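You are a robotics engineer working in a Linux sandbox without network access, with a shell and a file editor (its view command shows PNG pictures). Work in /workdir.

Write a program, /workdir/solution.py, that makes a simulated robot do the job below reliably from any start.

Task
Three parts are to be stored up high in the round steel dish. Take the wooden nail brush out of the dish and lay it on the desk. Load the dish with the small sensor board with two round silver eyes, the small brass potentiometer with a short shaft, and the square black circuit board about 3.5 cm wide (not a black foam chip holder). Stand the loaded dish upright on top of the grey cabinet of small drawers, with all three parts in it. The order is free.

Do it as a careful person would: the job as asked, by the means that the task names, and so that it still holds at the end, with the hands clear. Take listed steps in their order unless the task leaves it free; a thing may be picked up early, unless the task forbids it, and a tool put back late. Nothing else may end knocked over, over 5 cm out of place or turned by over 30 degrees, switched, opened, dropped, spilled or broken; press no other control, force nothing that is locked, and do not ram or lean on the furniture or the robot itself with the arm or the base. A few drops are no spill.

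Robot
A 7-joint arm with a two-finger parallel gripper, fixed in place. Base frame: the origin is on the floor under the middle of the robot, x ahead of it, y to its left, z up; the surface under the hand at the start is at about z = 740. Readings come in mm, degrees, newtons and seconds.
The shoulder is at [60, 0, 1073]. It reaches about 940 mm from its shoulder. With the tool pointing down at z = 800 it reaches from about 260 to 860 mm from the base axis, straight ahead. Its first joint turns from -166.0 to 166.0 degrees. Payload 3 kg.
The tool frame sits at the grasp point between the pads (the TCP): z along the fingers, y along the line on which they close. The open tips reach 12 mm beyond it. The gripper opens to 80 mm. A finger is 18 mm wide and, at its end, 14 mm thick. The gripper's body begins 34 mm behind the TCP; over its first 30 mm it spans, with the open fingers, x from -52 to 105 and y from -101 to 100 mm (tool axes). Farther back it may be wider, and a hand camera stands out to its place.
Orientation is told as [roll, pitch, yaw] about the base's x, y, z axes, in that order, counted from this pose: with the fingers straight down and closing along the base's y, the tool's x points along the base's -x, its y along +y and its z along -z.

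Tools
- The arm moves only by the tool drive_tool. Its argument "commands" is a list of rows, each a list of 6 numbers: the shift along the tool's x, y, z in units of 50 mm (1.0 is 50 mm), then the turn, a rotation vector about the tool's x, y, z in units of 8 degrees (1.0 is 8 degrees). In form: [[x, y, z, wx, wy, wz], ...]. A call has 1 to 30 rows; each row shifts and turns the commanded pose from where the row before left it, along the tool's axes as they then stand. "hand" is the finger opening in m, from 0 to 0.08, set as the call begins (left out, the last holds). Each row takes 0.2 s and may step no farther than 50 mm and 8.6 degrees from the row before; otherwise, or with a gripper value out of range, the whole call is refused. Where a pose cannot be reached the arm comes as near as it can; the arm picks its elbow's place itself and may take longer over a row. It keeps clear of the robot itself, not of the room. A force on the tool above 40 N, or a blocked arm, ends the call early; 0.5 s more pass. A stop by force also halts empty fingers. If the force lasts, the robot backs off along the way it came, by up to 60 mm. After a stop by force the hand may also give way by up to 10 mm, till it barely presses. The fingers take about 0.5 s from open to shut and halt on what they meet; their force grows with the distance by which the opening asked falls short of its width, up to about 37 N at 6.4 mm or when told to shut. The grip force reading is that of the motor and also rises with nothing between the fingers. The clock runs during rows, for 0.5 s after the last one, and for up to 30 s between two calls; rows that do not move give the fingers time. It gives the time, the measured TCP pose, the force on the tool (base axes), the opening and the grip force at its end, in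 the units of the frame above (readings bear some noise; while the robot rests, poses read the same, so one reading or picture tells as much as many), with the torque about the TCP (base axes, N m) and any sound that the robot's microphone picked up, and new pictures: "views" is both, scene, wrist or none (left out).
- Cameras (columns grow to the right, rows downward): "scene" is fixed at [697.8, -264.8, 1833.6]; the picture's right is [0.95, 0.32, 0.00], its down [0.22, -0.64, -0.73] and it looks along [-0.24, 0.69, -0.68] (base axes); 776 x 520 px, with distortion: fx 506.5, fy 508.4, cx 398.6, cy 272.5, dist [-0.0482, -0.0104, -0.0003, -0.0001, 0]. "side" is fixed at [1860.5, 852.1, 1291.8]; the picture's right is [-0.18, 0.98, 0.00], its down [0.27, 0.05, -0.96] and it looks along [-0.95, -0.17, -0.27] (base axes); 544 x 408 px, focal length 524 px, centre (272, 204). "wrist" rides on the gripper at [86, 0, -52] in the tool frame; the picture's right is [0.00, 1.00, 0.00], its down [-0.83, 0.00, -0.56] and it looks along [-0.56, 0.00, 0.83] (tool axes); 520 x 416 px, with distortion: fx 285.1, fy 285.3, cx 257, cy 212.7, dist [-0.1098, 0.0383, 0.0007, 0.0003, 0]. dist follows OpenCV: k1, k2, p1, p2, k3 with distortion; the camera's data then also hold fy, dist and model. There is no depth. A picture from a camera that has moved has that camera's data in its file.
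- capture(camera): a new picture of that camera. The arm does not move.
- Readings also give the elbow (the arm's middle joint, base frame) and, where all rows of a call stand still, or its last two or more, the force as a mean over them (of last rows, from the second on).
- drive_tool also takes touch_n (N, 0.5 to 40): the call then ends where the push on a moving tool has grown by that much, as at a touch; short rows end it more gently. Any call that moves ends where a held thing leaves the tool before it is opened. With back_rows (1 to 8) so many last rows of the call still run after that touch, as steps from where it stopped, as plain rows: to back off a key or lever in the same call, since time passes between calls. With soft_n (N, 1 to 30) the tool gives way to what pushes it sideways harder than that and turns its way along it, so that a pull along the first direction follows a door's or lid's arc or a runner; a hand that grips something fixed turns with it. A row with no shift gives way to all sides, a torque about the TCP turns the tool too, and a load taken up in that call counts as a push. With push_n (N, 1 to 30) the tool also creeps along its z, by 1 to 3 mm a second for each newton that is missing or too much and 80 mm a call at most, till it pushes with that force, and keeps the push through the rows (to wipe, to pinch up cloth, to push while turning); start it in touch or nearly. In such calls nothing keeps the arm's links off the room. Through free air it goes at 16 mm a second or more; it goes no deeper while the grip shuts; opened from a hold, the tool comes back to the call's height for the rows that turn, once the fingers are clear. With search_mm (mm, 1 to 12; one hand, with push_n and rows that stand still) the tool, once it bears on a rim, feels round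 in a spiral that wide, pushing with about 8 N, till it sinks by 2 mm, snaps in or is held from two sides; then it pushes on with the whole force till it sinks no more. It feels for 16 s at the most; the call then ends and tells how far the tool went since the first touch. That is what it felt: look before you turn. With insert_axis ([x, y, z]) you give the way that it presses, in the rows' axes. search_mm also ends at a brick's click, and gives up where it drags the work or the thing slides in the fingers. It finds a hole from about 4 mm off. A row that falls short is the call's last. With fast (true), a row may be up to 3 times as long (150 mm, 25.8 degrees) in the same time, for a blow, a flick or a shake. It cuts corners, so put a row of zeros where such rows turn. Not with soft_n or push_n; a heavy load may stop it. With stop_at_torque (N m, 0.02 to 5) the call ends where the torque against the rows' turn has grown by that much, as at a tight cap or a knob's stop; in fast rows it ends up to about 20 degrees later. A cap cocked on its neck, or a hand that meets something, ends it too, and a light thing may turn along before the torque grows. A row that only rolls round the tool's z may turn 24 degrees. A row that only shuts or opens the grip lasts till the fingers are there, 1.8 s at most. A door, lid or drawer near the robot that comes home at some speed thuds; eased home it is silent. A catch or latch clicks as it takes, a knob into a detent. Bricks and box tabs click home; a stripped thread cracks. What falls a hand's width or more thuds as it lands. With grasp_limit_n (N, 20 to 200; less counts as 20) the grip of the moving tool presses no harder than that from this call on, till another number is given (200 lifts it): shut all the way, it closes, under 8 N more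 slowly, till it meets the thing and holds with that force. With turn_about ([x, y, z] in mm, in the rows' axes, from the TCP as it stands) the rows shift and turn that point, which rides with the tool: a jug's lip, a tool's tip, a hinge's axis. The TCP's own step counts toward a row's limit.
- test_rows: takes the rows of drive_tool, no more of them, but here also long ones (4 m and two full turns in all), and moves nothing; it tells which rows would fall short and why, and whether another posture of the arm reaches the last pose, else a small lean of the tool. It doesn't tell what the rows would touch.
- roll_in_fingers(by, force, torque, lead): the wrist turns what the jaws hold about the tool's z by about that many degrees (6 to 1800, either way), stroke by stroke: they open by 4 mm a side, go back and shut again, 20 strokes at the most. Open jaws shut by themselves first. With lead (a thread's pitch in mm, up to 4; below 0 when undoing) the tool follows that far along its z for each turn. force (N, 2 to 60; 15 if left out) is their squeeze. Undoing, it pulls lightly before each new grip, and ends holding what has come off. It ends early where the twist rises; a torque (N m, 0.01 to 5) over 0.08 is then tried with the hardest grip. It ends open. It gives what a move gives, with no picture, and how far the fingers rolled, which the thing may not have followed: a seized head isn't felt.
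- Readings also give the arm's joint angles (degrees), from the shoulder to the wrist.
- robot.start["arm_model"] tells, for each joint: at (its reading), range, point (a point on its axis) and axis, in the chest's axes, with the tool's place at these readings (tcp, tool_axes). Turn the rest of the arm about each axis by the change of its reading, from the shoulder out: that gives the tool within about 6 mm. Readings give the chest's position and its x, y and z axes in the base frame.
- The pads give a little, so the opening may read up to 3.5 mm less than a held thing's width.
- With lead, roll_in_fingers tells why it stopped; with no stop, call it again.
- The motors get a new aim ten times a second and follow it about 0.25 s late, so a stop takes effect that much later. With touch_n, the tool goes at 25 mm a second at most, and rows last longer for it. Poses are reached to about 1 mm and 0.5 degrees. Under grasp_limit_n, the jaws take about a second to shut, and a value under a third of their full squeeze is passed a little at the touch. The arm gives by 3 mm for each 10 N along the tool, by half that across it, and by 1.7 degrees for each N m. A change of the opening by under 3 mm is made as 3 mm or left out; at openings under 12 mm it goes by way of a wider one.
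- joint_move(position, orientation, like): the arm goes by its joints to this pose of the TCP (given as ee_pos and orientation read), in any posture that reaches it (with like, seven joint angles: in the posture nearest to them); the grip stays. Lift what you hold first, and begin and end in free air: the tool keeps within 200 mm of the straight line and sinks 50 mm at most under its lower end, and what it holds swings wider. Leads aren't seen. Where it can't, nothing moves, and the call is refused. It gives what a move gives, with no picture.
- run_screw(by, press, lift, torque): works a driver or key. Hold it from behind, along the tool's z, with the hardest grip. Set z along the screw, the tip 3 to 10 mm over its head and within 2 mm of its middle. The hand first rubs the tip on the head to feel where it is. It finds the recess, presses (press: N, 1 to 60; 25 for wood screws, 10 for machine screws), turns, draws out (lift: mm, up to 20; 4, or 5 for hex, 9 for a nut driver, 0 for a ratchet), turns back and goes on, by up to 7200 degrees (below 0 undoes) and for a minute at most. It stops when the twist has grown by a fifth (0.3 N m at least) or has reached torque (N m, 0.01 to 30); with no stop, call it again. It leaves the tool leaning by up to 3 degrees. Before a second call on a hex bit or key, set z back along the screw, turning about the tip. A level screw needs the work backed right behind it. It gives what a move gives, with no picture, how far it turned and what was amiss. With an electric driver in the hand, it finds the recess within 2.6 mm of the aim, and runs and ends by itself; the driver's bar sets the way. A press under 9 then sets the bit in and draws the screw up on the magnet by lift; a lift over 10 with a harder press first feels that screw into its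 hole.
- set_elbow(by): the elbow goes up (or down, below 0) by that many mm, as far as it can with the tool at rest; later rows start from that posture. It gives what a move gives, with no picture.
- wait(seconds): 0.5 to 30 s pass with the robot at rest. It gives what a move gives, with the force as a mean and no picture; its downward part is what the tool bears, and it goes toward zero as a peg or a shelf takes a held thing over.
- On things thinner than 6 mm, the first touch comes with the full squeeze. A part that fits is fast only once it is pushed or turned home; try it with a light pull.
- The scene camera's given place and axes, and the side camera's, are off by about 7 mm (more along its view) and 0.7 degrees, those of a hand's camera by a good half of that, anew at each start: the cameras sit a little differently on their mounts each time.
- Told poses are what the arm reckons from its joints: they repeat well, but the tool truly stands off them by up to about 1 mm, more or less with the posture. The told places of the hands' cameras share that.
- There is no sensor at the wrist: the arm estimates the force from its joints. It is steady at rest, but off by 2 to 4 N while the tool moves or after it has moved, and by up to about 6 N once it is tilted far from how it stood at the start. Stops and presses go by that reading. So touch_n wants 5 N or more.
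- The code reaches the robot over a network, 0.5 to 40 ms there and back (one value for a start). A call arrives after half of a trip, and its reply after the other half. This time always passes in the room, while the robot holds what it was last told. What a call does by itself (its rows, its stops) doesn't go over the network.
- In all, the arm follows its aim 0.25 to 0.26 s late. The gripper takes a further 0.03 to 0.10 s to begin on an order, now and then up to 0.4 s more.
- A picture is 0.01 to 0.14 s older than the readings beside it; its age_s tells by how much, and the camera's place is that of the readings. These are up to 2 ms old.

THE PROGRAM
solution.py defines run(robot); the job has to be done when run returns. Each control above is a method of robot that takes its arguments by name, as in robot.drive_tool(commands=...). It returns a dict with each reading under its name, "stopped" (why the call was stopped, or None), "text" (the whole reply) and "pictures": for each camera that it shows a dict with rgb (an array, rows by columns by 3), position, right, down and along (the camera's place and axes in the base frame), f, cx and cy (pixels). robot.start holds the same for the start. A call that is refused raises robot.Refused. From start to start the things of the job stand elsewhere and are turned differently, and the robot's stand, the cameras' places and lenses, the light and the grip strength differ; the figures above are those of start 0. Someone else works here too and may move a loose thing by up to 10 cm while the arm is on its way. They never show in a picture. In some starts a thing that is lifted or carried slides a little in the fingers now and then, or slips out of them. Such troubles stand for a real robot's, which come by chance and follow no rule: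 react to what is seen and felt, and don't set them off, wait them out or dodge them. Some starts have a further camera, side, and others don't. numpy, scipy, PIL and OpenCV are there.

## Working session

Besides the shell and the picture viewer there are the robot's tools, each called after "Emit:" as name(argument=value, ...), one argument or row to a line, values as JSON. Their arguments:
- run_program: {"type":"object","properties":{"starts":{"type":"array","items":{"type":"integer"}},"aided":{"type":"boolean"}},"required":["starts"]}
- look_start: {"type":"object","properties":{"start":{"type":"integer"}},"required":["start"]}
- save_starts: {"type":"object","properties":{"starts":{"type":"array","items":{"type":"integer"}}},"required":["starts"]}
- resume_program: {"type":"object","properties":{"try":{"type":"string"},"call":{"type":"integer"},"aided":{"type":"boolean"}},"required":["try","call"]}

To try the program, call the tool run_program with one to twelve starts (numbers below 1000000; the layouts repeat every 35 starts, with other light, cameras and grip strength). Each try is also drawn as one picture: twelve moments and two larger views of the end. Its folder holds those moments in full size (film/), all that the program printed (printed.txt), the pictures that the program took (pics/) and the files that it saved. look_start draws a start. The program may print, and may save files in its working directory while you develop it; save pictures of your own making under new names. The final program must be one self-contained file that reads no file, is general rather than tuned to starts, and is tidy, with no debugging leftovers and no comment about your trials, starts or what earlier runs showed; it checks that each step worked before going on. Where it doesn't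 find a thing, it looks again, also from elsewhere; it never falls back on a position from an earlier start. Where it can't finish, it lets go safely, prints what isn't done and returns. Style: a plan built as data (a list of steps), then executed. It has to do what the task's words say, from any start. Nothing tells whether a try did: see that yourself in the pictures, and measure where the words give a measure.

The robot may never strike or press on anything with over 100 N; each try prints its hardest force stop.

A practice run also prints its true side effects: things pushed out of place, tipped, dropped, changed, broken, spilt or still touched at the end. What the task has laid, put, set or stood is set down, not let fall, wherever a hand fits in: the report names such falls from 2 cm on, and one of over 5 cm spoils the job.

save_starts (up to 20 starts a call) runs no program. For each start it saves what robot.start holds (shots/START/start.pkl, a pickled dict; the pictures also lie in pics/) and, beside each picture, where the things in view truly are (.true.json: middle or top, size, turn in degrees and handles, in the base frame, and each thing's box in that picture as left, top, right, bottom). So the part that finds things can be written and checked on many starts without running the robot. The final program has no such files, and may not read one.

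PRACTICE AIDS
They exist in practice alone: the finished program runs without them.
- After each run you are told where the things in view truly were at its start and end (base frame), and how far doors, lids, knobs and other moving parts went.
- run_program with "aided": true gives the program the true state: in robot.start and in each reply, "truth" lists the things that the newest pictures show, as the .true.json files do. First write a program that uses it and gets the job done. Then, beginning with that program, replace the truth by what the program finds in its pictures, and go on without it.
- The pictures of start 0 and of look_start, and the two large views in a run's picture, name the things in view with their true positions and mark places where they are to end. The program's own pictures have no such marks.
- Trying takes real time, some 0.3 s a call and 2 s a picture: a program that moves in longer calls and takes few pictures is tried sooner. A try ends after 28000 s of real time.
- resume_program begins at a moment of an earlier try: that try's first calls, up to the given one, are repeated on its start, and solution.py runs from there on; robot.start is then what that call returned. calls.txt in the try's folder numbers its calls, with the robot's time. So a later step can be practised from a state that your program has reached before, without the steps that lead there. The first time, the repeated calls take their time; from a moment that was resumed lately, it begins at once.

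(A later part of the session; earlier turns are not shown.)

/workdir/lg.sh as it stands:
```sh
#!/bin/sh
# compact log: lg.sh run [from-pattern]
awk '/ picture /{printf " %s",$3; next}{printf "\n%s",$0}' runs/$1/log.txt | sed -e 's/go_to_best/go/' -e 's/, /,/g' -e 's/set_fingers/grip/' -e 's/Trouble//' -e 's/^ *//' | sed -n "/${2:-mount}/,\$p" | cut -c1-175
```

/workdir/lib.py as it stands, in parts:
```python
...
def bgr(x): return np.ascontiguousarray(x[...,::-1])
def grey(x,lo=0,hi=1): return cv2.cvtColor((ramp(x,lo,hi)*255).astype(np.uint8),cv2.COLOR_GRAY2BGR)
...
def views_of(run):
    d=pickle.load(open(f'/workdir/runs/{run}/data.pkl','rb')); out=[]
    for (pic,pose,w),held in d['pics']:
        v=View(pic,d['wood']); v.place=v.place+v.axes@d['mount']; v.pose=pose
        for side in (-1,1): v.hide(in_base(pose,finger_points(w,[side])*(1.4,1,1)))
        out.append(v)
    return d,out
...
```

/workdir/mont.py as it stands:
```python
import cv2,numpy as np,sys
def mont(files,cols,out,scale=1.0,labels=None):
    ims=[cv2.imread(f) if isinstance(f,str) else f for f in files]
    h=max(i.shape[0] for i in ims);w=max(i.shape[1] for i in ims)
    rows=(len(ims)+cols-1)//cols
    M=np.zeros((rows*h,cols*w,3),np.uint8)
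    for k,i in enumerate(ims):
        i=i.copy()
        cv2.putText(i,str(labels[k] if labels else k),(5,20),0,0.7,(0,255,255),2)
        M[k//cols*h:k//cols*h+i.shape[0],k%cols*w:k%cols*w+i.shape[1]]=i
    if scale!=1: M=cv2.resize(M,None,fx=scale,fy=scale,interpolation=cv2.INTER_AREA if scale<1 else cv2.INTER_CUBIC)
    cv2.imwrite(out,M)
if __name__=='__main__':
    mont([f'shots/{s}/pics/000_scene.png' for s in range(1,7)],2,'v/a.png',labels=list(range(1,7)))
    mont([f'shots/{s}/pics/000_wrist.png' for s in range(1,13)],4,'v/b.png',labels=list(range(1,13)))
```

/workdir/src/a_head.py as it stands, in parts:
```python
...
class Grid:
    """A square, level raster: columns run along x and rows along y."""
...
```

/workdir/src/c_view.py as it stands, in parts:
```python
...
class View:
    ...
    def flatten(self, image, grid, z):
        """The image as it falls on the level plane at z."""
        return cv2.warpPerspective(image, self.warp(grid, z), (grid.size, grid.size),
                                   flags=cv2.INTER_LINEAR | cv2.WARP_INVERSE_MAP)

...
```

Emit:
run_program(
  starts=[44,45,49,52,53,54,55,56,57,58],
)

```text
start 44: the program ran to its end; ended at 328 s after 189 calls; force stops 0; side effects: none; picture: runs/019_start44/film.png
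truly, at the start (base frame, mm): nail brush middle [340.0, -200.0, 771.0], turned -90.0 degrees; electronics desk top [450.0, -480.0, 740.0], turned -90.0 degrees; distance sensor middle [291.0, -520.0, 747.0], turned 67.0 degrees; parts dish top [340.0, -200.0, 754.0], turned -90.0 degrees; brass potentiometer middle [438.0, -303.0, 748.0], turned -104.0 degrees; stepper driver board middle [233.0, -568.0, 744.0], turned -24.0 degrees; steel parts dish middle [340.0, -200.0, 761.0], turned -90.0 degrees; small parts cabinet top top [835.0, 10.0, 1040.0], turned -90.0 degrees
truly, at the end (base frame, mm): nail brush middle [340.0, -657.0, 757.0], turned -89.0 degrees; electronics desk top [450.0, -480.0, 740.0], turned -90.0 degrees; distance sensor middle [816.0, 22.0, 1061.0], turned 42.0 degrees; parts dish top [831.0, 11.0, 1054.0], turned -136.0 degrees; brass potentiometer middle [855.0, 36.0, 1063.0], turned -68.0 degrees; stepper driver board middle [845.0, -13.0, 1058.0], turned -71.0 degrees; steel parts dish middle [831.0, 11.0, 1061.0], turned -136.0 degrees; small parts cabinet top top [835.0, 10.0, 1040.0], turned -90.0 degrees; driver chip middle [838.0, -10.0, 1061.0], turned -71.0 degrees; brass potentiometer shaft middle [864.0, 27.0, 1062.0], turned to 0.0 degrees (shut 0.0, open 300.0); top second small parts cabinet drawer middle [830.0, 58.0, 988.0], slid to 0.0 (shut 0.0, open 125.0); top third small parts cabinet drawer middle [830.0, -39.0, 988.0], slid to 0.0 (shut 0.0, open 125.0); top left small parts cabinet drawer middle [830.0, 155.0, 988.0], slid to 0.0 (shut 0.0, open 125.0); top right small parts cabinet drawer middle [830.0, -136.0, 988.0], slid to 0.0 (shut 0.0, open 125.0); second second small parts cabinet drawer middle [830.0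, 58.0, 915.0], slid to 0.0 (shut 0.0, open 125.0); second third small parts cabinet drawer middle [830.0, -39.0, 915.0], slid to 0.0 (shut 0.0, open 125.0)
truly, parts that move: top second small parts cabinet drawer slides from 0 (shut) to 125 (open) mm: 0 at the start, 0 to 0 on the way, 0 at the end; top left small parts cabinet drawer slides from 0 (shut) to 125 (open) mm: 0 at the start, 0 to 0 on the way, 0 at the end; top third small parts cabinet drawer slides from 0 (shut) to 125 (open) mm: 0 at the start, 0 to 0 on the way, 0 at the end; top right small parts cabinet drawer slides from 0 (shut) to 125 (open) mm: 0 at the start, 0 to 0 on the way, 0 at the end; second right small parts cabinet drawer slides from 0 (shut) to 125 (open) mm: 0 at the start, 0 to 0 on the way, 0 at the end; second third small parts cabinet drawer slides from 0 (shut) to 125 (open) mm: 0 at the start, 0 to 0 on the way, 0 at the end; supply power key slides from 0 (shut) to 2 (open) mm: -0 at the start, -0 to -0 on the way, -0 at the end; fan rotor turns from 0 (shut) to 360 (open) degrees: 0 at the start, 0 to 0 on the way, 0 at the end
Done: the brush lies on the desk and the loaded dish stands on the cabinet.

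start 45: the program ran to its end; ended at 334 s after 196 calls; force stops 0; side effects: none; picture: runs/019_start45/film.png
truly, at the start (base frame, mm): nail brush middle [200.0, 390.0, 771.0], turned 0.0 degrees; electronics desk top [480.0, 500.0, 740.0], turned 0.0 degrees; distance sensor middle [575.0, 315.0, 747.0], turned 3.0 degrees; parts dish top [200.0, 390.0, 754.0], turned 0.0 degrees; brass potentiometer middle [326.0, 324.0, 748.0], turned 162.0 degrees; stepper driver board middle [509.0, 315.0, 744.0], turned 46.0 degrees; steel parts dish middle [200.0, 390.0, 761.0], turned 0.0 degrees; small parts cabinet top top [-10.0, 885.0, 1040.0], turned 0.0 degrees
truly, at the end (base frame, mm): nail brush middle [410.0, 400.0, 757.0], turned 0.0 degrees; electronics desk top [480.0, 500.0, 740.0], turned 0.0 degrees; distance sensor middle [4.0, 861.0, 1061.0], turned 124.0 degrees; parts dish top [-13.0, 880.0, 1054.0], turned 119.0 degrees; brass potentiometer middle [9.0, 893.0, 1062.0], turned -76.0 degrees; stepper driver board middle [-41.0, 867.0, 1058.0], turned -155.0 degrees; steel parts dish middle [-13.0, 880.0, 1061.0], turned 119.0 degrees; small parts cabinet top top [-10.0, 885.0, 1040.0], turned 0.0 degrees; driver chip middle [-40.0, 875.0, 1061.0], turned -155.0 degrees; brass potentiometer shaft middle [16.0, 884.0, 1058.0], turned to -0.0 degrees (shut 0.0, open 300.0); top third small parts cabinet drawer middle [39.0, 880.0, 988.0], slid to 0.0 (shut 0.0, open 125.0); top second small parts cabinet drawer middle [-58.0, 880.0, 988.0], slid to 0.0 (shut 0.0, open 125.0); top right small parts cabinet drawer middle [136.0, 880.0, 988.0], slid to 0.0 (shut 0.0, open 125.0); top left small parts cabinet drawer middle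 [-155.0, 880.0, 988.0], slid to 0.0 (shut 0.0, open 125.0); second third small parts cabinet drawer middle [39.0, 880.0, 915.0], slid to 0.0 (shut 0.0, open 125.0); film capacitor middle [10.0, 835.0, 903.0], turned 5.0 degrees
truly, parts that move: top second small parts cabinet drawer slides from 0 (shut) to 125 (open) mm: 0 at the start, 0 to 0 on the way, 0 at the end; top left small parts cabinet drawer slides from 0 (shut) to 125 (open) mm: 0 at the start, 0 to 0 on the way, 0 at the end; top right small parts cabinet drawer slides from 0 (shut) to 125 (open) mm: 0 at the start, 0 to 0 on the way, 0 at the end; top third small parts cabinet drawer slides from 0 (shut) to 125 (open) mm: 0 at the start, 0 to 0 on the way, 0 at the end; second right small parts cabinet drawer slides from 0 (shut) to 125 (open) mm: 0 at the start, 0 to 0 on the way, 0 at the end; heat dial turns from 0 (shut) to 270 (open) degrees: 0 at the start, 0 to 0 on the way, 0 at the end; station power key slides from 0 (shut) to 2 (open) mm: -0 at the start, -0 to -0 on the way, -0 at the end; voltage dial turns from 0 (shut) to 270 (open) degrees: 0 at the start, 0 to 0 on the way, 0 at the end
Done: the brush lies on the desk and the loaded dish stands on the cabinet.

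start 49: the program ran to its end; ended at 404 s after 227 calls; force stops 1, the hardest at 40 N; side effects: none; picture: runs/019_start49/film.png
truly, at the start (base frame, mm): nail brush middle [200.0, 390.0, 771.0], turned 0.0 degrees; electronics desk top [480.0, 500.0, 740.0], turned 0.0 degrees; distance sensor middle [619.0, 455.0, 747.0], turned 168.0 degrees; parts dish top [200.0, 390.0, 754.0], turned 0.0 degrees; brass potentiometer middle [497.0, 294.0, 748.0], turned -165.0 degrees; stepper driver board middle [604.0, 335.0, 744.0], turned -57.0 degrees; steel parts dish middle [200.0, 390.0, 761.0], turned 0.0 degrees; small parts cabinet top top [-10.0, 885.0, 1040.0], turned 0.0 degrees
truly, at the end (base frame, mm): nail brush middle [442.0, 401.0, 757.0], turned -7.0 degrees; electronics desk top [480.0, 500.0, 740.0], turned 0.0 degrees; distance sensor middle [-22.0, 875.0, 1061.0], turned 130.0 degrees; parts dish top [-7.0, 883.0, 1054.0], turned -58.0 degrees; brass potentiometer middle [-21.0, 918.0, 1062.0], turned -152.0 degrees; stepper driver board middle [23.0, 883.0, 1058.0], turned -2.0 degrees; steel parts dish middle [-7.0, 883.0, 1061.0], turned -58.0 degrees; small parts cabinet top top [-10.0, 885.0, 1040.0], turned 0.0 degrees; driver chip middle [18.0, 877.0, 1061.0], turned -2.0 degrees; brass potentiometer shaft middle [-28.0, 909.0, 1058.0], turned to -0.0 degrees (shut 0.0, open 300.0); top third small parts cabinet drawer middle [39.0, 880.0, 988.0], slid to 0.0 (shut 0.0, open 125.0); top second small parts cabinet drawer middle [-58.0, 880.0, 988.0], slid to 0.0 (shut 0.0, open 125.0); top right small parts cabinet drawer middle [136.0, 880.0, 988.0], slid to 0.0 (shut 0.0, open 125.0); top left small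 parts cabinet drawer middle [-155.0, 880.0, 988.0], slid to 0.0 (shut 0.0, open 125.0); second third small parts cabinet drawer middle [39.0, 880.0, 915.0], slid to 0.0 (shut 0.0, open 125.0); second second small parts cabinet drawer middle [-58.0, 880.0, 915.0], slid to 0.0 (shut 0.0, open 125.0)
truly, parts that move: top second small parts cabinet drawer slides from 0 (shut) to 125 (open) mm: 0 at the start, 0 to 0 on the way, 0 at the end; top left small parts cabinet drawer slides from 0 (shut) to 125 (open) mm: 0 at the start, 0 to 0 on the way, 0 at the end; top third small parts cabinet drawer slides from 0 (shut) to 125 (open) mm: 0 at the start, 0 to 0 on the way, 0 at the end; second second small parts cabinet drawer slides from 0 (shut) to 125 (open) mm: 0 at the start, 0 to 0 on the way, 0 at the end; second left small parts cabinet drawer slides from 0 (shut) to 125 (open) mm: 0 at the start, 0 to 0 on the way, 0 at the end; second third small parts cabinet drawer slides from 0 (shut) to 125 (open) mm: 0 at the start, 0 to 0 on the way, 0 at the end; top right small parts cabinet drawer slides from 0 (shut) to 125 (open) mm: 0 at the start, 0 to 0 on the way, 0 at the end; third second small parts cabinet drawer slides from 0 (shut) to 125 (open) mm: 0 at the start, 0 to 0 on the way, 0 at the end
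Trying to lay the nail brush on the desk: it slipped out of the fingers.
Trying to put the black board in the dish: it slipped out of the fingers.
Done: the brush lies on the desk and the loaded dish stands on the cabinet.

start 52: the program ran to its end; ended at 330 s after 185 calls; force stops 0; side effects: none; picture: runs/019_start52/film.png
truly, at the start (base frame, mm): nail brush middle [200.0, 390.0, 771.0], turned 0.0 degrees; electronics desk top [480.0, 500.0, 740.0], turned 0.0 degrees; distance sensor middle [483.0, 284.0, 747.0], turned 166.0 degrees; parts dish top [200.0, 390.0, 754.0], turned 0.0 degrees; brass potentiometer middle [646.0, 330.0, 748.0], turned -172.0 degrees; stepper driver board middle [410.0, 272.0, 744.0], turned -140.0 degrees; steel parts dish middle [200.0, 390.0, 761.0], turned 0.0 degrees; small parts cabinet top top [-10.0, 885.0, 1040.0], turned 0.0 degrees
truly, at the end (base frame, mm): nail brush middle [559.0, 424.0, 757.0], turned 1.0 degrees; electronics desk top [480.0, 500.0, 740.0], turned 0.0 degrees; distance sensor middle [-3.0, 860.0, 1061.0], turned 15.0 degrees; parts dish top [-15.0, 878.0, 1054.0], turned 174.0 degrees; brass potentiometer middle [-46.0, 875.0, 1063.0], turned 82.0 degrees; stepper driver board middle [-13.0, 897.0, 1058.0], turned 95.0 degrees; steel parts dish middle [-15.0, 878.0, 1061.0], turned 174.0 degrees; small parts cabinet top top [-10.0, 885.0, 1040.0], turned 0.0 degrees; driver chip middle [-7.0, 893.0, 1061.0], turned 95.0 degrees; brass potentiometer shaft middle [-49.0, 886.0, 1062.0], turned to 0.0 degrees (shut 0.0, open 300.0); top third small parts cabinet drawer middle [39.0, 880.0, 988.0], slid to 0.0 (shut 0.0, open 125.0); top second small parts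 cabinet drawer middle [-58.0, 880.0, 988.0], slid to 0.0 (shut 0.0, open 125.0); top right small parts cabinet drawer middle [136.0, 880.0, 988.0], slid to 0.0 (shut 0.0, open 125.0); top left small parts cabinet drawer middle [-155.0, 880.0, 988.0], slid to 0.0 (shut 0.0, open 125.0); second third small parts cabinet drawer middle [39.0, 880.0, 915.0], slid to 0.0 (shut 0.0, open 125.0); second second small parts cabinet drawer middle [-58.0, 880.0, 915.0], slid to 0.0 (shut 0.0, open 125.0)
truly, parts that move: top second small parts cabinet drawer slides from 0 (shut) to 125 (open) mm: 0 at the start, 0 to 0 on the way, 0 at the end; top left small parts cabinet drawer slides from 0 (shut) to 125 (open) mm: 0 at the start, 0 to 0 on the way, 0 at the end; top third small parts cabinet drawer slides from 0 (shut) to 125 (open) mm: 0 at the start, 0 to 0 on the way, 0 at the end; second second small parts cabinet drawer slides from 0 (shut) to 125 (open) mm: 0 at the start, 0 to 0 on the way, 0 at the end; second left small parts cabinet drawer slides from 0 (shut) to 125 (open) mm: 0 at the start, 0 to 0 on the way, 0 at the end; second third small parts cabinet drawer slides from 0 (shut) to 125 (open) mm: 0 at the start, 0 to 0 on the way, 0 at the end; top right small parts cabinet drawer slides from 0 (shut) to 125 (open) mm: 0 at the start, 0 to 0 on the way, 0 at the end; third second small parts cabinet drawer slides from 0 (shut) to 125 (open) mm: 0 at the start, 0 to 0 on the way, 0 at the end
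Done: the brush lies on the desk and the loaded dish stands on the cabinet.

start 53: the program ran to its end; ended at 405 s after 252 calls; force stops 1, the hardest at 40 N; side effects: none; picture: runs/019_start53/film.png
truly, at the start (base frame, mm): nail brush middle [200.0, 390.0, 771.0], turned 0.0 degrees; electronics desk top [480.0, 500.0, 740.0], turned 0.0 degrees; distance sensor middle [428.0, 476.0, 747.0], turned -85.0 degrees; parts dish top [200.0, 390.0, 754.0], turned 0.0 degrees; brass potentiometer middle [461.0, 322.0, 748.0], turned 23.0 degrees; stepper driver board middle [324.0, 430.0, 744.0], turned -155.0 degrees; steel parts dish middle [200.0, 390.0, 761.0], turned 0.0 degrees; small parts cabinet top top [-10.0, 885.0, 1040.0], turned 0.0 degrees
truly, at the end (base frame, mm): nail brush middle [558.0, 424.0, 757.0], turned -1.0 degrees; electronics desk top [480.0, 500.0, 740.0], turned 0.0 degrees; distance sensor middle [33.0, 899.0, 1061.0], turned 87.0 degrees; parts dish top [-1.0, 882.0, 1054.0], turned 119.0 degrees; brass potentiometer middle [24.0, 933.0, 1066.0], turned -17.0 degrees; stepper driver board middle [-7.0, 912.0, 1058.0], turned -23.0 degrees; steel parts dish middle [-1.0, 882.0, 1061.0], turned 119.0 degrees; small parts cabinet top top [-10.0, 885.0, 1040.0], turned 0.0 degrees; driver chip middle [-13.0, 908.0, 1061.0], turned -23.0 degrees; brass potentiometer shaft middle [32.0, 930.0, 1058.0], turned to -0.0 degrees (shut 0.0, open 300.0); top second small parts cabinet drawer middle [-58.0, 880.0, 988.0], slid to 0.0 (shut 0.0, open 125.0); top third small parts cabinet drawer middle [39.0, 880.0, 988.0], slid to 0.0 (shut 0.0, open 125.0); top left small parts cabinet drawer middle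 [-155.0, 880.0, 988.0], slid to 0.0 (shut 0.0, open 125.0); top right small parts cabinet drawer middle [136.0, 880.0, 988.0], slid to 0.0 (shut 0.0, open 125.0); second second small parts cabinet drawer middle [-58.0, 880.0, 915.0], slid to 0.0 (shut 0.0, open 125.0); second third small parts cabinet drawer middle [39.0, 880.0, 915.0], slid to 0.0 (shut 0.0, open 125.0)
truly, parts that move: top second small parts cabinet drawer slides from 0 (shut) to 125 (open) mm: 0 at the start, 0 to 0 on the way, 0 at the end; top third small parts cabinet drawer slides from 0 (shut) to 125 (open) mm: 0 at the start, 0 to 0 on the way, 0 at the end; top left small parts cabinet drawer slides from 0 (shut) to 125 (open) mm: 0 at the start, 0 to 0 on the way, 0 at the end; top right small parts cabinet drawer slides from 0 (shut) to 125 (open) mm: 0 at the start, 0 to 0 on the way, 0 at the end; second right small parts cabinet drawer slides from 0 (shut) to 125 (open) mm: 0 at the start, 0 to 0 on the way, 0 at the end; supply power key slides from 0 (shut) to 2 (open) mm: -0 at the start, -0 to -0 on the way, -0 at the end; voltage dial turns from 0 (shut) to 270 (open) degrees: 0 at the start, 0 to 0 on the way, 0 at the end; fan rotor turns from 0 (shut) to 360 (open) degrees: 0 at the start, 0 to 0 on the way, 0 at the end
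Trying to put the sensor board in the dish: it slipped out of the fingers.
Trying to put the sensor board in the dish: the hand met something over the sensor board.
Trying to put the black board in the dish: it slipped out of the fingers.
Done: the brush lies on the desk and the loaded dish stands on the cabinet.

start 54: the program ran to its end; ended at 349 s after 197 calls; force stops 0; side effects: none; picture: runs/019_start54/film.png
truly, at the start (base frame, mm): nail brush middle [250.0, 390.0, 771.0], turned 0.0 degrees; electronics desk top [530.0, 500.0, 740.0], turned 0.0 degrees; distance sensor middle [691.0, 400.0, 747.0], turned -175.0 degrees; parts dish top [250.0, 390.0, 754.0], turned 0.0 degrees; brass potentiometer middle [672.0, 357.0, 748.0], turned 151.0 degrees; stepper driver board middle [596.0, 273.0, 744.0], turned -46.0 degrees; steel parts dish middle [250.0, 390.0, 761.0], turned 0.0 degrees; small parts cabinet top top [40.0, 885.0, 1040.0], turned 0.0 degrees
truly, at the end (base frame, mm): nail brush middle [485.0, 401.0, 757.0], turned 0.0 degrees; electronics desk top [530.0, 500.0, 740.0], turned 0.0 degrees; distance sensor middle [31.0, 874.0, 1061.0], turned 137.0 degrees; parts dish top [41.0, 884.0, 1054.0], turned -47.0 degrees; brass potentiometer middle [71.0, 869.0, 1063.0], turned -133.0 degrees; stepper driver board middle [53.0, 908.0, 1058.0], turned -118.0 degrees; steel parts dish middle [41.0, 884.0, 1061.0], turned -47.0 degrees; small parts cabinet top top [40.0, 885.0, 1040.0], turned 0.0 degrees; brass potentiometer shaft middle [66.0, 858.0, 1062.0], turned to 0.0 degrees (shut 0.0, open 300.0); driver chip middle [50.0, 915.0, 1061.0], turned -118.0 degrees; top third small parts cabinet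 drawer middle [89.0, 880.0, 988.0], slid to 0.0 (shut 0.0, open 125.0); top second small parts cabinet drawer middle [-8.0, 880.0, 988.0], slid to 0.0 (shut 0.0, open 125.0); top right small parts cabinet drawer middle [186.0, 880.0, 988.0], slid to 0.0 (shut 0.0, open 125.0); top left small parts cabinet drawer middle [-105.0, 880.0, 988.0], slid to 0.0 (shut 0.0, open 125.0); second third small parts cabinet drawer middle [89.0, 880.0, 915.0], slid to 0.0 (shut 0.0, open 125.0); second second small parts cabinet drawer middle [-8.0, 880.0, 915.0], slid to 0.0 (shut 0.0, open 125.0)
truly, parts that move: top second small parts cabinet drawer slides from 0 (shut) to 125 (open) mm: 0 at the start, 0 to 0 on the way, 0 at the end; top left small parts cabinet drawer slides from 0 (shut) to 125 (open) mm: 0 at the start, 0 to 0 on the way, 0 at the end; top third small parts cabinet drawer slides from 0 (shut) to 125 (open) mm: 0 at the start, 0 to 0 on the way, 0 at the end; second second small parts cabinet drawer slides from 0 (shut) to 125 (open) mm: 0 at the start, 0 to 0 on the way, 0 at the end; second left small parts cabinet drawer slides from 0 (shut) to 125 (open) mm: 0 at the start, 0 to 0 on the way, 0 at the end; second third small parts cabinet drawer slides from 0 (shut) to 125 (open) mm: 0 at the start, 0 to 0 on the way, 0 at the end; top right small parts cabinet drawer slides from 0 (shut) to 125 (open) mm: 0 at the start, 0 to 0 on the way, 0 at the end; third second small parts cabinet drawer slides from 0 (shut) to 125 (open) mm: 0 at the start, 0 to 0 on the way, 0 at the end
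Done: the brush lies on the desk and the loaded dish stands on the cabinet.

start 55: the program ran to its end; ended at 449 s after 270 calls; force stops 2, the hardest at 40 N; side effects: none; picture: runs/019_start55/film.png
truly, at the start (base frame, mm): nail brush middle [200.0, 390.0, 771.0], turned 0.0 degrees; electronics desk top [480.0, 500.0, 740.0], turned 0.0 degrees; distance sensor middle [504.0, 309.0, 747.0], turned 84.0 degrees; parts dish top [200.0, 390.0, 754.0], turned 0.0 degrees; brass potentiometer middle [623.0, 429.0, 748.0], turned -165.0 degrees; stepper driver board middle [531.0, 473.0, 744.0], turned -38.0 degrees; steel parts dish middle [200.0, 390.0, 761.0], turned 0.0 degrees; small parts cabinet top top [-10.0, 885.0, 1040.0], turned 0.0 degrees
truly, at the end (base frame, mm): nail brush middle [408.0, 400.0, 758.0], turned -4.0 degrees; electronics desk top [480.0, 500.0, 740.0], turned 0.0 degrees; distance sensor middle [-22.0, 866.0, 1061.0], turned -40.0 degrees; parts dish top [-7.0, 883.0, 1054.0], turned -108.0 degrees; brass potentiometer middle [37.0, 875.0, 1062.0], turned 101.0 degrees; stepper driver board middle [1.0, 908.0, 1058.0], turned -123.0 degrees; steel parts dish middle [-7.0, 883.0, 1061.0], turned -108.0 degrees; small parts cabinet top top [-10.0, 885.0, 1040.0], turned 0.0 degrees; brass potentiometer shaft middle [30.0, 884.0, 1058.0], turned to 0.1 degrees (shut 0.0, open 300.0); driver chip middle [-1.0, 915.0, 1061.0], turned -123.0 degrees; top third small parts cabinet drawer middle [39.0, 880.0, 988.0], slid to 0.0 (shut 0.0, open 125.0); top second small parts cabinet drawer middle [-58.0, 880.0, 988.0], slid to 0.0 (shut 0.0, open 125.0); top right small parts cabinet drawer middle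 [136.0, 880.0, 988.0], slid to 0.0 (shut 0.0, open 125.0); top left small parts cabinet drawer middle [-155.0, 880.0, 988.0], slid to 0.0 (shut 0.0, open 125.0); second third small parts cabinet drawer middle [39.0, 880.0, 915.0], slid to 0.0 (shut 0.0, open 125.0); second second small parts cabinet drawer middle [-58.0, 880.0, 915.0], slid to 0.0 (shut 0.0, open 125.0)
truly, parts that move: top third small parts cabinet drawer slides from 0 (shut) to 125 (open) mm: 0 at the start, 0 to 0 on the way, 0 at the end; top second small parts cabinet drawer slides from 0 (shut) to 125 (open) mm: 0 at the start, 0 to 0 on the way, 0 at the end; top right small parts cabinet drawer slides from 0 (shut) to 125 (open) mm: 0 at the start, 0 to 0 on the way, 0 at the end; top left small parts cabinet drawer slides from 0 (shut) to 125 (open) mm: 0 at the start, 0 to 0 on the way, 0 at the end; second third small parts cabinet drawer slides from 0 (shut) to 125 (open) mm: 0 at the start, 0 to 0 on the way, 0 at the end; second second small parts cabinet drawer slides from 0 (shut) to 125 (open) mm: 0 at the start, 0 to 0 on the way, 0 at the end; second right small parts cabinet drawer slides from 0 (shut) to 125 (open) mm: 0 at the start, 0 to 0 on the way, 0 at the end; fan rotor turns from 0 (shut) to 360 (open) degrees: 0 at the start, 0 to 0 on the way, 0 at the end
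Trying to lay the nail brush on the desk: it slipped out of the fingers.
Trying to lay the nail brush on the desk: the fingers missed the nail brush.
Trying to put the sensor board in the dish: the sensor board is no longer where it was.
Trying to put the potentiometer in the dish: it slipped out of the fingers.
Trying to put the potentiometer in the dish: it slipped out of the fingers.
Done: the brush lies on the desk and the loaded dish stands on the cabinet.

start 56: the program ran to its end; ended at 317 s after 174 calls; force stops 0; side effects: none; picture: runs/019_start56/film.png
truly, at the start (base frame, mm): nail brush middle [340.0, -200.0, 771.0], turned -90.0 degrees; electronics desk top [450.0, -480.0, 740.0], turned -90.0 degrees; distance sensor middle [218.0, -444.0, 747.0], turned -54.0 degrees; parts dish top [340.0, -200.0, 754.0], turned -90.0 degrees; brass potentiometer middle [306.0, -325.0, 748.0], turned -159.0 degrees; stepper driver board middle [336.0, -568.0, 744.0], turned -68.0 degrees; steel parts dish middle [340.0, -200.0, 761.0], turned -90.0 degrees; small parts cabinet top top [835.0, 10.0, 1040.0], turned -90.0 degrees
truly, at the end (base frame, mm): nail brush middle [365.0, -441.0, 757.0], turned -90.0 degrees; electronics desk top [450.0, -480.0, 740.0], turned -90.0 degrees; distance sensor middle [850.0, 18.0, 1061.0], turned 110.0 degrees; parts dish top [831.0, 6.0, 1054.0], turned 74.0 degrees; brass potentiometer middle [812.0, 29.0, 1062.0], turned 25.0 degrees; stepper driver board middle [813.0, -14.0, 1058.0], turned 56.0 degrees; steel parts dish middle [831.0, 6.0, 1061.0], turned 74.0 degrees; small parts cabinet top top [835.0, 10.0, 1040.0], turned -90.0 degrees; brass potentiometer shaft middle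 [820.0, 38.0, 1062.0], turned to 0.0 degrees (shut 0.0, open 300.0); driver chip middle [816.0, -21.0, 1061.0], turned 56.0 degrees; top second small parts cabinet drawer middle [830.0, 58.0, 988.0], slid to 0.0 (shut 0.0, open 125.0); top third small parts cabinet drawer middle [830.0, -39.0, 988.0], slid to 0.0 (shut 0.0, open 125.0); top left small parts cabinet drawer middle [830.0, 155.0, 988.0], slid to 0.0 (shut 0.0, open 125.0); top right small parts cabinet drawer middle [830.0, -136.0, 988.0], slid to 0.0 (shut 0.0, open 125.0); second second small parts cabinet drawer middle [830.0, 58.0, 915.0], slid to 0.0 (shut 0.0, open 125.0); second third small parts cabinet drawer middle [830.0, -39.0, 915.0], slid to 0.0 (shut 0.0, open 125.0)
truly, parts that move: top second small parts cabinet drawer slides from 0 (shut) to 125 (open) mm: 0 at the start, 0 to 0 on the way, 0 at the end; top left small parts cabinet drawer slides from 0 (shut) to 125 (open) mm: 0 at the start, 0 to 0 on the way, 0 at the end; top third small parts cabinet drawer slides from 0 (shut) to 125 (open) mm: 0 at the start, 0 to 0 on the way, 0 at the end; second second small parts cabinet drawer slides from 0 (shut) to 125 (open) mm: 0 at the start, 0 to 0 on the way, 0 at the end; second left small parts cabinet drawer slides from 0 (shut) to 125 (open) mm: 0 at the start, 0 to 0 on the way, 0 at the end; second third small parts cabinet drawer slides from 0 (shut) to 125 (open) mm: 0 at the start, 0 to 0 on the way, 0 at the end; top right small parts cabinet drawer slides from 0 (shut) to 125 (open) mm: 0 at the start, 0 to 0 on the way, 0 at the end; second right small parts cabinet drawer slides from 0 (shut) to 125 (open) mm: 0 at the start, 0 to 0 on the way, 0 at the end
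Done: the brush lies on the desk and the loaded dish stands on the cabinet.

start 57: the program ran to its end; ended at 362 s after 209 calls; force stops 0; side effects: none; picture: runs/019_start57/film.png
truly, at the start (base frame, mm): nail brush middle [200.0, 390.0, 771.0], turned 0.0 degrees; electronics desk top [480.0, 500.0, 740.0], turned 0.0 degrees; distance sensor middle [550.0, 326.0, 747.0], turned -59.0 degrees; parts dish top [200.0, 390.0, 754.0], turned 0.0 degrees; brass potentiometer middle [405.0, 278.0, 748.0], turned 165.0 degrees; stepper driver board middle [497.0, 440.0, 744.0], turned -34.0 degrees; steel parts dish middle [200.0, 390.0, 761.0], turned 0.0 degrees; small parts cabinet top top [-10.0, 885.0, 1040.0], turned 0.0 degrees
truly, at the end (base frame, mm): nail brush middle [673.0, 401.0, 757.0], turned 0.0 degrees; electronics desk top [480.0, 500.0, 740.0], turned 0.0 degrees; distance sensor middle [-1.0, 877.0, 1061.0], turned -124.0 degrees; parts dish top [-13.0, 884.0, 1054.0], turned -67.0 degrees; brass potentiometer middle [0.0, 929.0, 1062.0], turned 164.0 degrees; stepper driver board middle [-36.0, 896.0, 1058.0], turned -20.0 degrees; steel parts dish middle [-13.0, 884.0, 1061.0], turned -67.0 degrees; small parts cabinet top top [-10.0, 885.0, 1040.0], turned 0.0 degrees; driver chip middle [-42.0, 892.0, 1061.0], turned -20.0 degrees; brass potentiometer shaft middle [-11.0, 927.0, 1058.0], turned to -0.0 degrees (shut 0.0, open 300.0); top third small parts cabinet drawer middle [39.0, 880.0, 988.0], slid to 0.0 (shut 0.0, open 125.0); top second small parts cabinet drawer middle [-58.0, 880.0, 988.0], slid to 0.0 (shut 0.0, open 125.0); top right small parts cabinet drawer middle [136.0, 880.0,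 988.0], slid to 0.0 (shut 0.0, open 125.0); top left small parts cabinet drawer middle [-155.0, 880.0, 988.0], slid to 0.0 (shut 0.0, open 125.0); second third small parts cabinet drawer middle [39.0, 880.0, 915.0], slid to 0.0 (shut 0.0, open 125.0); second second small parts cabinet drawer middle [-58.0, 880.0, 915.0], slid to 0.0 (shut 0.0, open 125.0)
truly, parts that move: top second small parts cabinet drawer slides from 0 (shut) to 125 (open) mm: 0 at the start, 0 to 0 on the way, 0 at the end; top left small parts cabinet drawer slides from 0 (shut) to 125 (open) mm: 0 at the start, 0 to 0 on the way, 0 at the end; top third small parts cabinet drawer slides from 0 (shut) to 125 (open) mm: 0 at the start, 0 to 0 on the way, 0 at the end; second second small parts cabinet drawer slides from 0 (shut) to 125 (open) mm: 0 at the start, 0 to 0 on the way, 0 at the end; second left small parts cabinet drawer slides from 0 (shut) to 125 (open) mm: 0 at the start, 0 to 0 on the way, 0 at the end; second third small parts cabinet drawer slides from 0 (shut) to 125 (open) mm: 0 at the start, 0 to 0 on the way, 0 at the end; top right small parts cabinet drawer slides from 0 (shut) to 125 (open) mm: 0 at the start, 0 to 0 on the way, 0 at the end; third second small parts cabinet drawer slides from 0 (shut) to 125 (open) mm: 0 at the start, 0 to 0 on the way, 0 at the end
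Trying to put the sensor board in the dish: the sensor board is no longer where it was.
Done: the brush lies on the desk and the loaded dish stands on the cabinet.

start 58: the program ran to its end; ended at 182 s after 115 calls; force stops 1, the hardest at 40 N; side effects: nail brush was let fall 3 cm into its place; picture: runs/019_start58/film.png
truly, at the start (base frame, mm): nail brush middle [390.0, -250.0, 771.0], turned -90.0 degrees; electronics desk top [500.0, -530.0, 740.0], turned -90.0 degrees; distance sensor middle [300.0, -429.0, 747.0], turned 103.0 degrees; parts dish top [390.0, -250.0, 754.0], turned -90.0 degrees; brass potentiometer middle [382.0, -678.0, 748.0], turned -63.0 degrees; stepper driver board middle [485.0, -542.0, 744.0], turned -125.0 degrees; steel parts dish middle [390.0, -250.0, 761.0], turned -90.0 degrees; small parts cabinet top top [885.0, -40.0, 1040.0], turned -90.0 degrees
truly, at the end (base frame, mm): nail brush middle [367.0, -520.0, 757.0], turned -95.0 degrees; electronics desk top [500.0, -530.0, 740.0], turned -90.0 degrees; distance sensor middle [300.0, -429.0, 747.0], turned 103.0 degrees; parts dish top [390.0, -250.0, 754.0], turned -90.0 degrees; brass potentiometer middle [382.0, -678.0, 748.0], turned -63.0 degrees; stepper driver board middle [485.0, -542.0, 744.0], turned -125.0 degrees; steel parts dish middle [390.0, -250.0, 761.0], turned -90.0 degrees; small parts cabinet top top [885.0, -40.0, 1040.0], turned -90.0 degrees; soldering iron middle [556.0, -464.0, 780.0], turned -90.0 degrees; tin of brass wool middle [654.0, -497.0, 755.0], turned -88.0 degrees; iron stand middle [555.0, -478.0, 763.0], turned -90.0 degrees; reel of solder middle [660.0, -557.0, 755.0], turned 150.0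 degrees; heat dial middle [727.0, -482.0, 775.0], turned to 0.0 degrees (shut 0.0, open 270.0); iron cord middle [633.0, -375.0, 751.0]; station power key middle [733.0, -428.0, 775.0], slid to -0.0 (shut 0.0, open 2.0); driver chip middle [483.0, -535.0, 747.0], turned -125.0 degrees
truly, parts that move: top left small parts cabinet drawer slides from 0 (shut) to 125 (open) mm: 0 at the start, 0 to 0 on the way, 0 at the end; top second small parts cabinet drawer slides from 0 (shut) to 125 (open) mm: 0 at the start, 0 to 0 on the way, 0 at the end; top third small parts cabinet drawer slides from 0 (shut) to 125 (open) mm: 0 at the start, 0 to 0 on the way, 0 at the end; second second small parts cabinet drawer slides from 0 (shut) to 125 (open) mm: 0 at the start, 0 to 0 on the way, 0 at the end; top right small parts cabinet drawer slides from 0 (shut) to 125 (open) mm: 0 at the start, 0 to 0 on the way, 0 at the end; supply power key slides from 0 (shut) to 2 (open) mm: -0 at the start, -0 to -0 on the way, -0 at the end; second right small parts cabinet drawer slides from 0 (shut) to 125 (open) mm: 0 at the start, 0 to 0 on the way, 0 at the end; voltage dial turns from 0 (shut) to 270 (open) degrees: 0 at the start, 0 to 0 on the way, 0 at the end
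Trying to lay the nail brush on the desk: the arm fell short of its aim.
Trying to lay the nail brush on the desk: the arm fell short of its aim.
Trying to lay the nail brush on the desk: the arm fell short of its aim.
Trying to lay the nail brush on the desk: the arm met something on its way.
Trying to lay the nail brush on the desk: it did not come to rest where it should.
Trying to lay the nail brush on the desk: the fingers missed the nail brush.
Not done: lay the nail brush on the desk; put the sensor board in the dish; put the black board in the dish; put the potentiometer in the dish; stand the dish on the cabinet; check the dish on the cabinet.
```

```bash
cd /workdir && ./lg.sh 019_start58 'spot nail' | grep -v -E "can_follow|go RAISED" | cut -c1-150 | head -40; for s in 49 53 55; do echo == $s; ./lg.sh 019_start$s | grep -B2 -A1 "passed its" | sed -e 's/ q \[[^]]*\]//' | cut -c1-130; done
```

```text
77.5 spot nail brush ([389,-249,754],89,0.49)
82.7 go [389,-250,836,0,0,-90] cost 0.7 q [-22,7,-14,154,4,19,51]
84.0 grip 58 -> 57.9 #13
84.0 confirm nail brush [0.0,0.5,0.0] ([389,-249,754],91,0.49)
92.1 feel False at [389.5,-249.1,777.9] aim [389.3,-248.7,778.0] F [0.6,1.7,0.3] w 57.9
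93.4 grip 0 -> 35.5
94.9 route_to via [[389,-248,823],[364,-560,823]]
104.0 move RAISED ('the arm fell short of its aim') [364,-562,823,0,-1,-89] [-51,36,-11,107,10,38,21] None
105.8 move RAISED ('the arm fell short of its aim') [365,-560,843,0,0,-89] [-51,34,-11,107,10,40,21] None
110.3 move RAISED ('the arm fell short of its aim') [365,-562,822,0,0,-89] [-51,36,-11,107,10,38,21] None
112.0 move RAISED ('the arm fell short of its aim') [364,-561,844,0,0,-89] [-50,34,-12,107,10,41,21] None
116.2 move RAISED ('the arm fell short of its aim') [365,-562,822,0,0,-89] [-50,36,-12,107,11,38,21] None
118.0 move RAISED ('the arm fell short of its aim') [364,-561,844,0,0,-89] [-50,34,-12,107,10,40,21] None
121.1 STOP drive_tool {} | stopped in row 3: the force on the tool passed its limit at 40 N (the readings are from af | 
121.1 move RAISED ('the arm met something on its way') [365,-561,822,0,0,-89] [-50,36,-12,107,11,38,21] stopped in row 3: the force on the tool passed
131.8 go [365,-561,815,0,0,-89] cost -5.7 q [-50,37,-12,107,12,38,20] #14
134.1 feel True at [364.6,-559.8,815.0] aim [364.4,-560.4,751.9] F [0.1,1.8,0.4] w 35.7
136.0 STOP drive_tool {} | stopped in row 2: the held thing left the tool; the commanded pose is now the measured one | 
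136.0 move RAISED Slipped('it slipped out of the fingers') [365,-560,845,0,0,-89] [-50,34,-13,107,11,41,21] stopped in row 2: the held thing left the 
138.7 go [391,-315,978,0,24,-91] cost 0.2 q [-40,2,-9,129,17,68,32] #15
138.7 spot dish ([393,-248,740],1,0.82)
138.7 spot nail brush None
138.7 guesses nail brush [[390,-252],[626,-486],[294,130],[750,140]]
142.6 go [389,-318,933,0,24,-91] cost 1.0 q [-40,6,-9,131,19,63,30] #16
142.6 spot nail brush None
146.0 go [388,-325,1144,0,24,-91] cost 1.2 q [-40,-6,-11,114,14,91,39] #17
146.0 spot nail brush None
151.5 go [583,-535,932,0,24,-130] cost 0.6 q [-46,49,-9,66,32,73,67] #18
151.5 spot nail brush None
155.3 go [581,-539,1053,0,24,-130] cost 0.2 q [-47,46,-10,54,30,87,73] #19
155.3 spot nail brush ([623,-484,740],149,0.26)
159.2 go [624,-484,931,0,18,-131] cost 1.6 q [-37,45,-11,73,28,66,74] #20
159.2 spot nail brush ([628,-468,740],148,0.29)
165.5 go [623,-466,823,0,-5,-18] cost 7.4 q [-42,48,2,85,1,42,-23]
167.0 grip 77 -> 77.0 #21
167.0 confirm nail brush [-12.0,-8.8,0.0] ([616,-477,740],137,0.24)
175.2 feel False at [615.9,-476.6,763.9] aim [615.8,-476.8,764.7] F [1.5,1.6,0.4] w 77.0
176.7 grip 0 -> 0.0
179.2 grip 77 -> 77.0
cpu 69
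== 49
229.6 confirm black board [-0.7,-0.7,0.0] ([604,335,740],123,0.85)
237.5 feel False at [605.2,335.4,752.5] aim [604.1,335.4,750.0] F [-0.9,0.5,5.0] w 49.9
238.3 STOP drive_tool {'hand': 0.0} | stopped in row 1: the force on the tool passed its limit at 40 N (the readings are from af |
239.7 grip 0 -> 33.0
== 53
275.0 confirm black board [-0.7,0.7,0.0] ([323,425,740],24,0.85)
282.8 feel False at [323.4,424.8,752.2] aim [323.2,424.9,750.0] F [-0.1,-1.1,5.5] w 50.2
283.5 STOP drive_tool {'hand': 0.0} | stopped in row 1: the force on the tool passed its limit at 40 N (the readings are from af |
284.8 grip 0 -> 32.8
== 55
116.3 confirm nail brush [10.5,6.4,0.0] ([206,426,754],172,0.37)
122.4 feel True at [206.5,426.7,794.3] aim [206.4,426.4,778.0] F [-0.3,-0.6,0.4] w 57.9
123.4 STOP drive_tool {'hand': 0.0} | stopped in row 2: the force on the tool passed its limit at 40 N (the readings are from af |
124.5 grip 0 -> 19.2
--
237.4 confirm black board [1.3,0.0,0.0] ([531,473,740],142,0.86)
245.3 feel False at [531.0,473.6,751.2] aim [530.7,473.3,750.0] F [-0.3,-0.1,2.8] w 51.2
246.1 STOP drive_tool {'hand': 0.0} | stopped in row 1: the force on the tool passed its limit at 40 N (the readings are from af |
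247.5 grip 0 -> 33.0
```

```bash
cd /workdir && ls runs/019_start58/film | tr '\n' ' '; python - <<'E'
from lib import *
d,vs=views_of('019_start58')
fs=sorted(glob.glob('runs/019_start58/film/*'))
ims=[cv2.imread(f) for f in fs]; print([i.shape for i in ims][:3])
out=[bgr(vs[13].rgb),bgr(vs[14].rgb),bgr(vs[21].rgb)]+[cv2.resize(ims[k],(560,456)) for k in (6,7,8)]
mont(out,3,'v/a.png',0.8)
E
```

```text
00_0s.png 01_12s.png 02_24s.png 03_44s.png 04_74s.png 05_86s.png 06_97s.png 07_109s.png 08_122s.png 09_146s.png 10_166s.png 11_182s.png [(400, 640, 3), (400, 640, 3), (400, 640, 3)]
```

View /workdir/v/a.png

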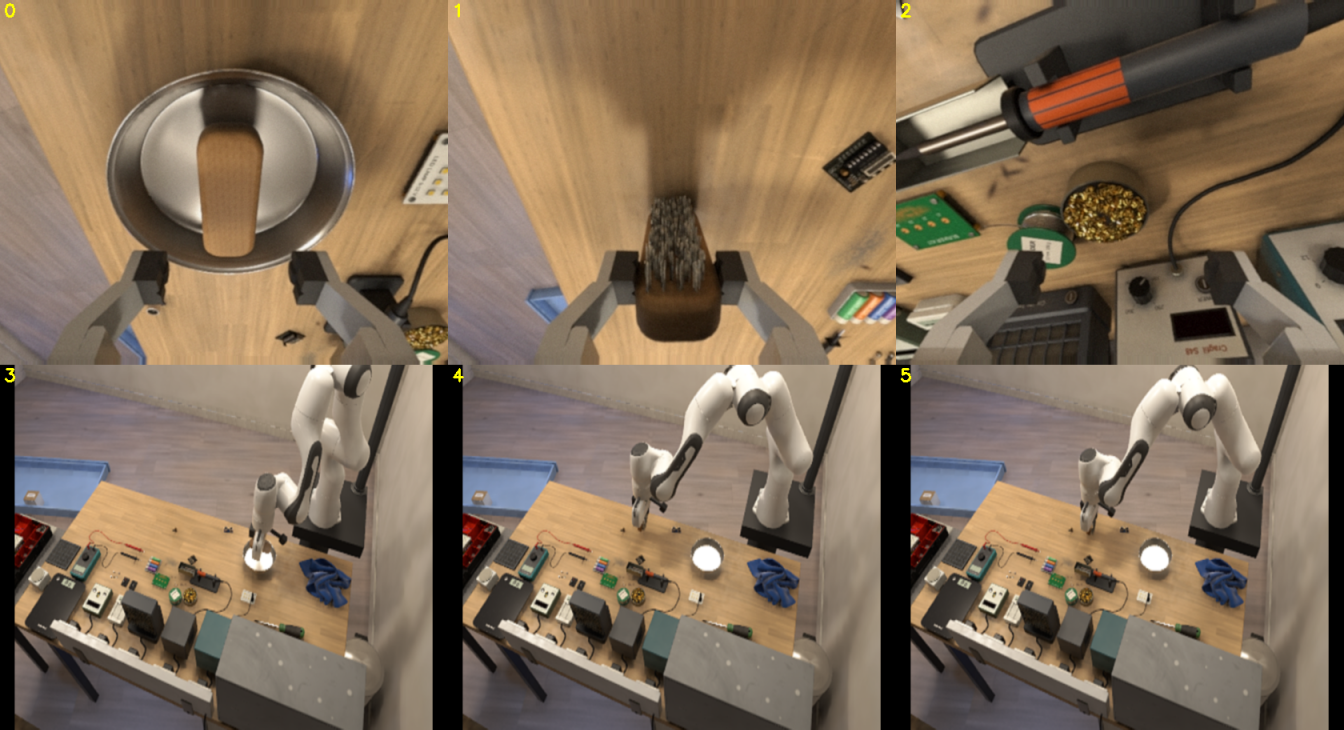

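```bash
cd /workdir && for r in 016_start32 019_start49 019_start55; do echo $r; ./lg.sh $r | grep -E "nail|Slipped" | grep -v "go RAISED" | cut -c1-90 | tail -n +3; done; python - <<'E'
from lib import *
import re
ims=[]
for r in ('016_start32','019_start49','019_start55','019_start58'):
    d,vs=views_of(r); last=None;k=0
    for l in open(f'runs/{r}/log.txt'):
        m=re.search(r'picture #(\d+)',l)
        if m: last=int(m[1])
        m=re.search(r'(spot|confirm) nail brush.*\(\[(-?\d+), (-?\d+), (\d+)\], (-?\d+), ([\d.]+)',l)
        if m:
            k+=1
            if k<3: continue
            p=np.array([float(m[i]) for i in (2,3,4)]); v=vs[last]
            g=Grid(p,75,1.2); z=p[2]+28
            im=np.vstack([bgr(v.flatten(v.rgb,g,z)),grey(v.flatten(v.looks['beech'],g,z)),grey(v.flatten(v.colour[...,1]-np.float32(d['wood'][1]),g,z),-0.1,0.1)])
            cv2.putText(im,m[6],(70,14),0,0.5,(0,0,255),2); ims.append(im)
mont(ims[:22],11,'v/a.png',0.95)
E
```

```text
016_start32
162.3 move RAISED Slipped('it slipped out of the fingers') [840,-122,823,0,-15,-74] [0,61,
166.9 spot nail brush None
170.8 spot nail brush ([840,-118,740],99,0.4)
176.0 confirm nail brush [0.0,2.8,0.0] ([840,-115,740],99,0.36)
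199.7 confirm nail brush [0.0,0.5,0.0] ([796,88,740],-81,0.37)
019_start49
108.9 move RAISED Slipped('it slipped out of the fingers') [396,407,823,0,0,1] [46,22,4,13
112.3 spot nail brush None
116.2 spot nail brush ([358,423,740],-7,0.34)
121.1 confirm nail brush [-3.3,2.8,0.0] ([355,426,740],-7,0.32)
148.7 confirm nail brush [0.4,1.2,0.0] ([436,401,740],-7,0.35)
248.1 move RAISED Slipped('it slipped out of the fingers') [371,420,831,0,0,101] [59,20,-5
019_start55
107.5 move RAISED Slipped('it slipped out of the fingers') [202,390,823,0,0,180] [59,10,10
111.3 spot nail brush ([196,420,754],165,0.34)
116.3 confirm nail brush [10.5,6.4,0.0] ([206,426,754],172,0.37)
132.5 spot nail brush ([202,425,754],0,0.27)
138.1 confirm nail brush [4.0,-8.0,0.0] ([206,417,754],-3,0.36)
169.1 confirm nail brush [2.8,14.7,0.0] ([415,415,740],177,0.3)
307.0 move RAISED Slipped('it slipped out of the fingers') [500,458,808,0,0,101] [35,37,12
341.6 move RAISED Slipped('it slipped out of the fingers') [364,464,815,0,0,90] [39,27,17,
```

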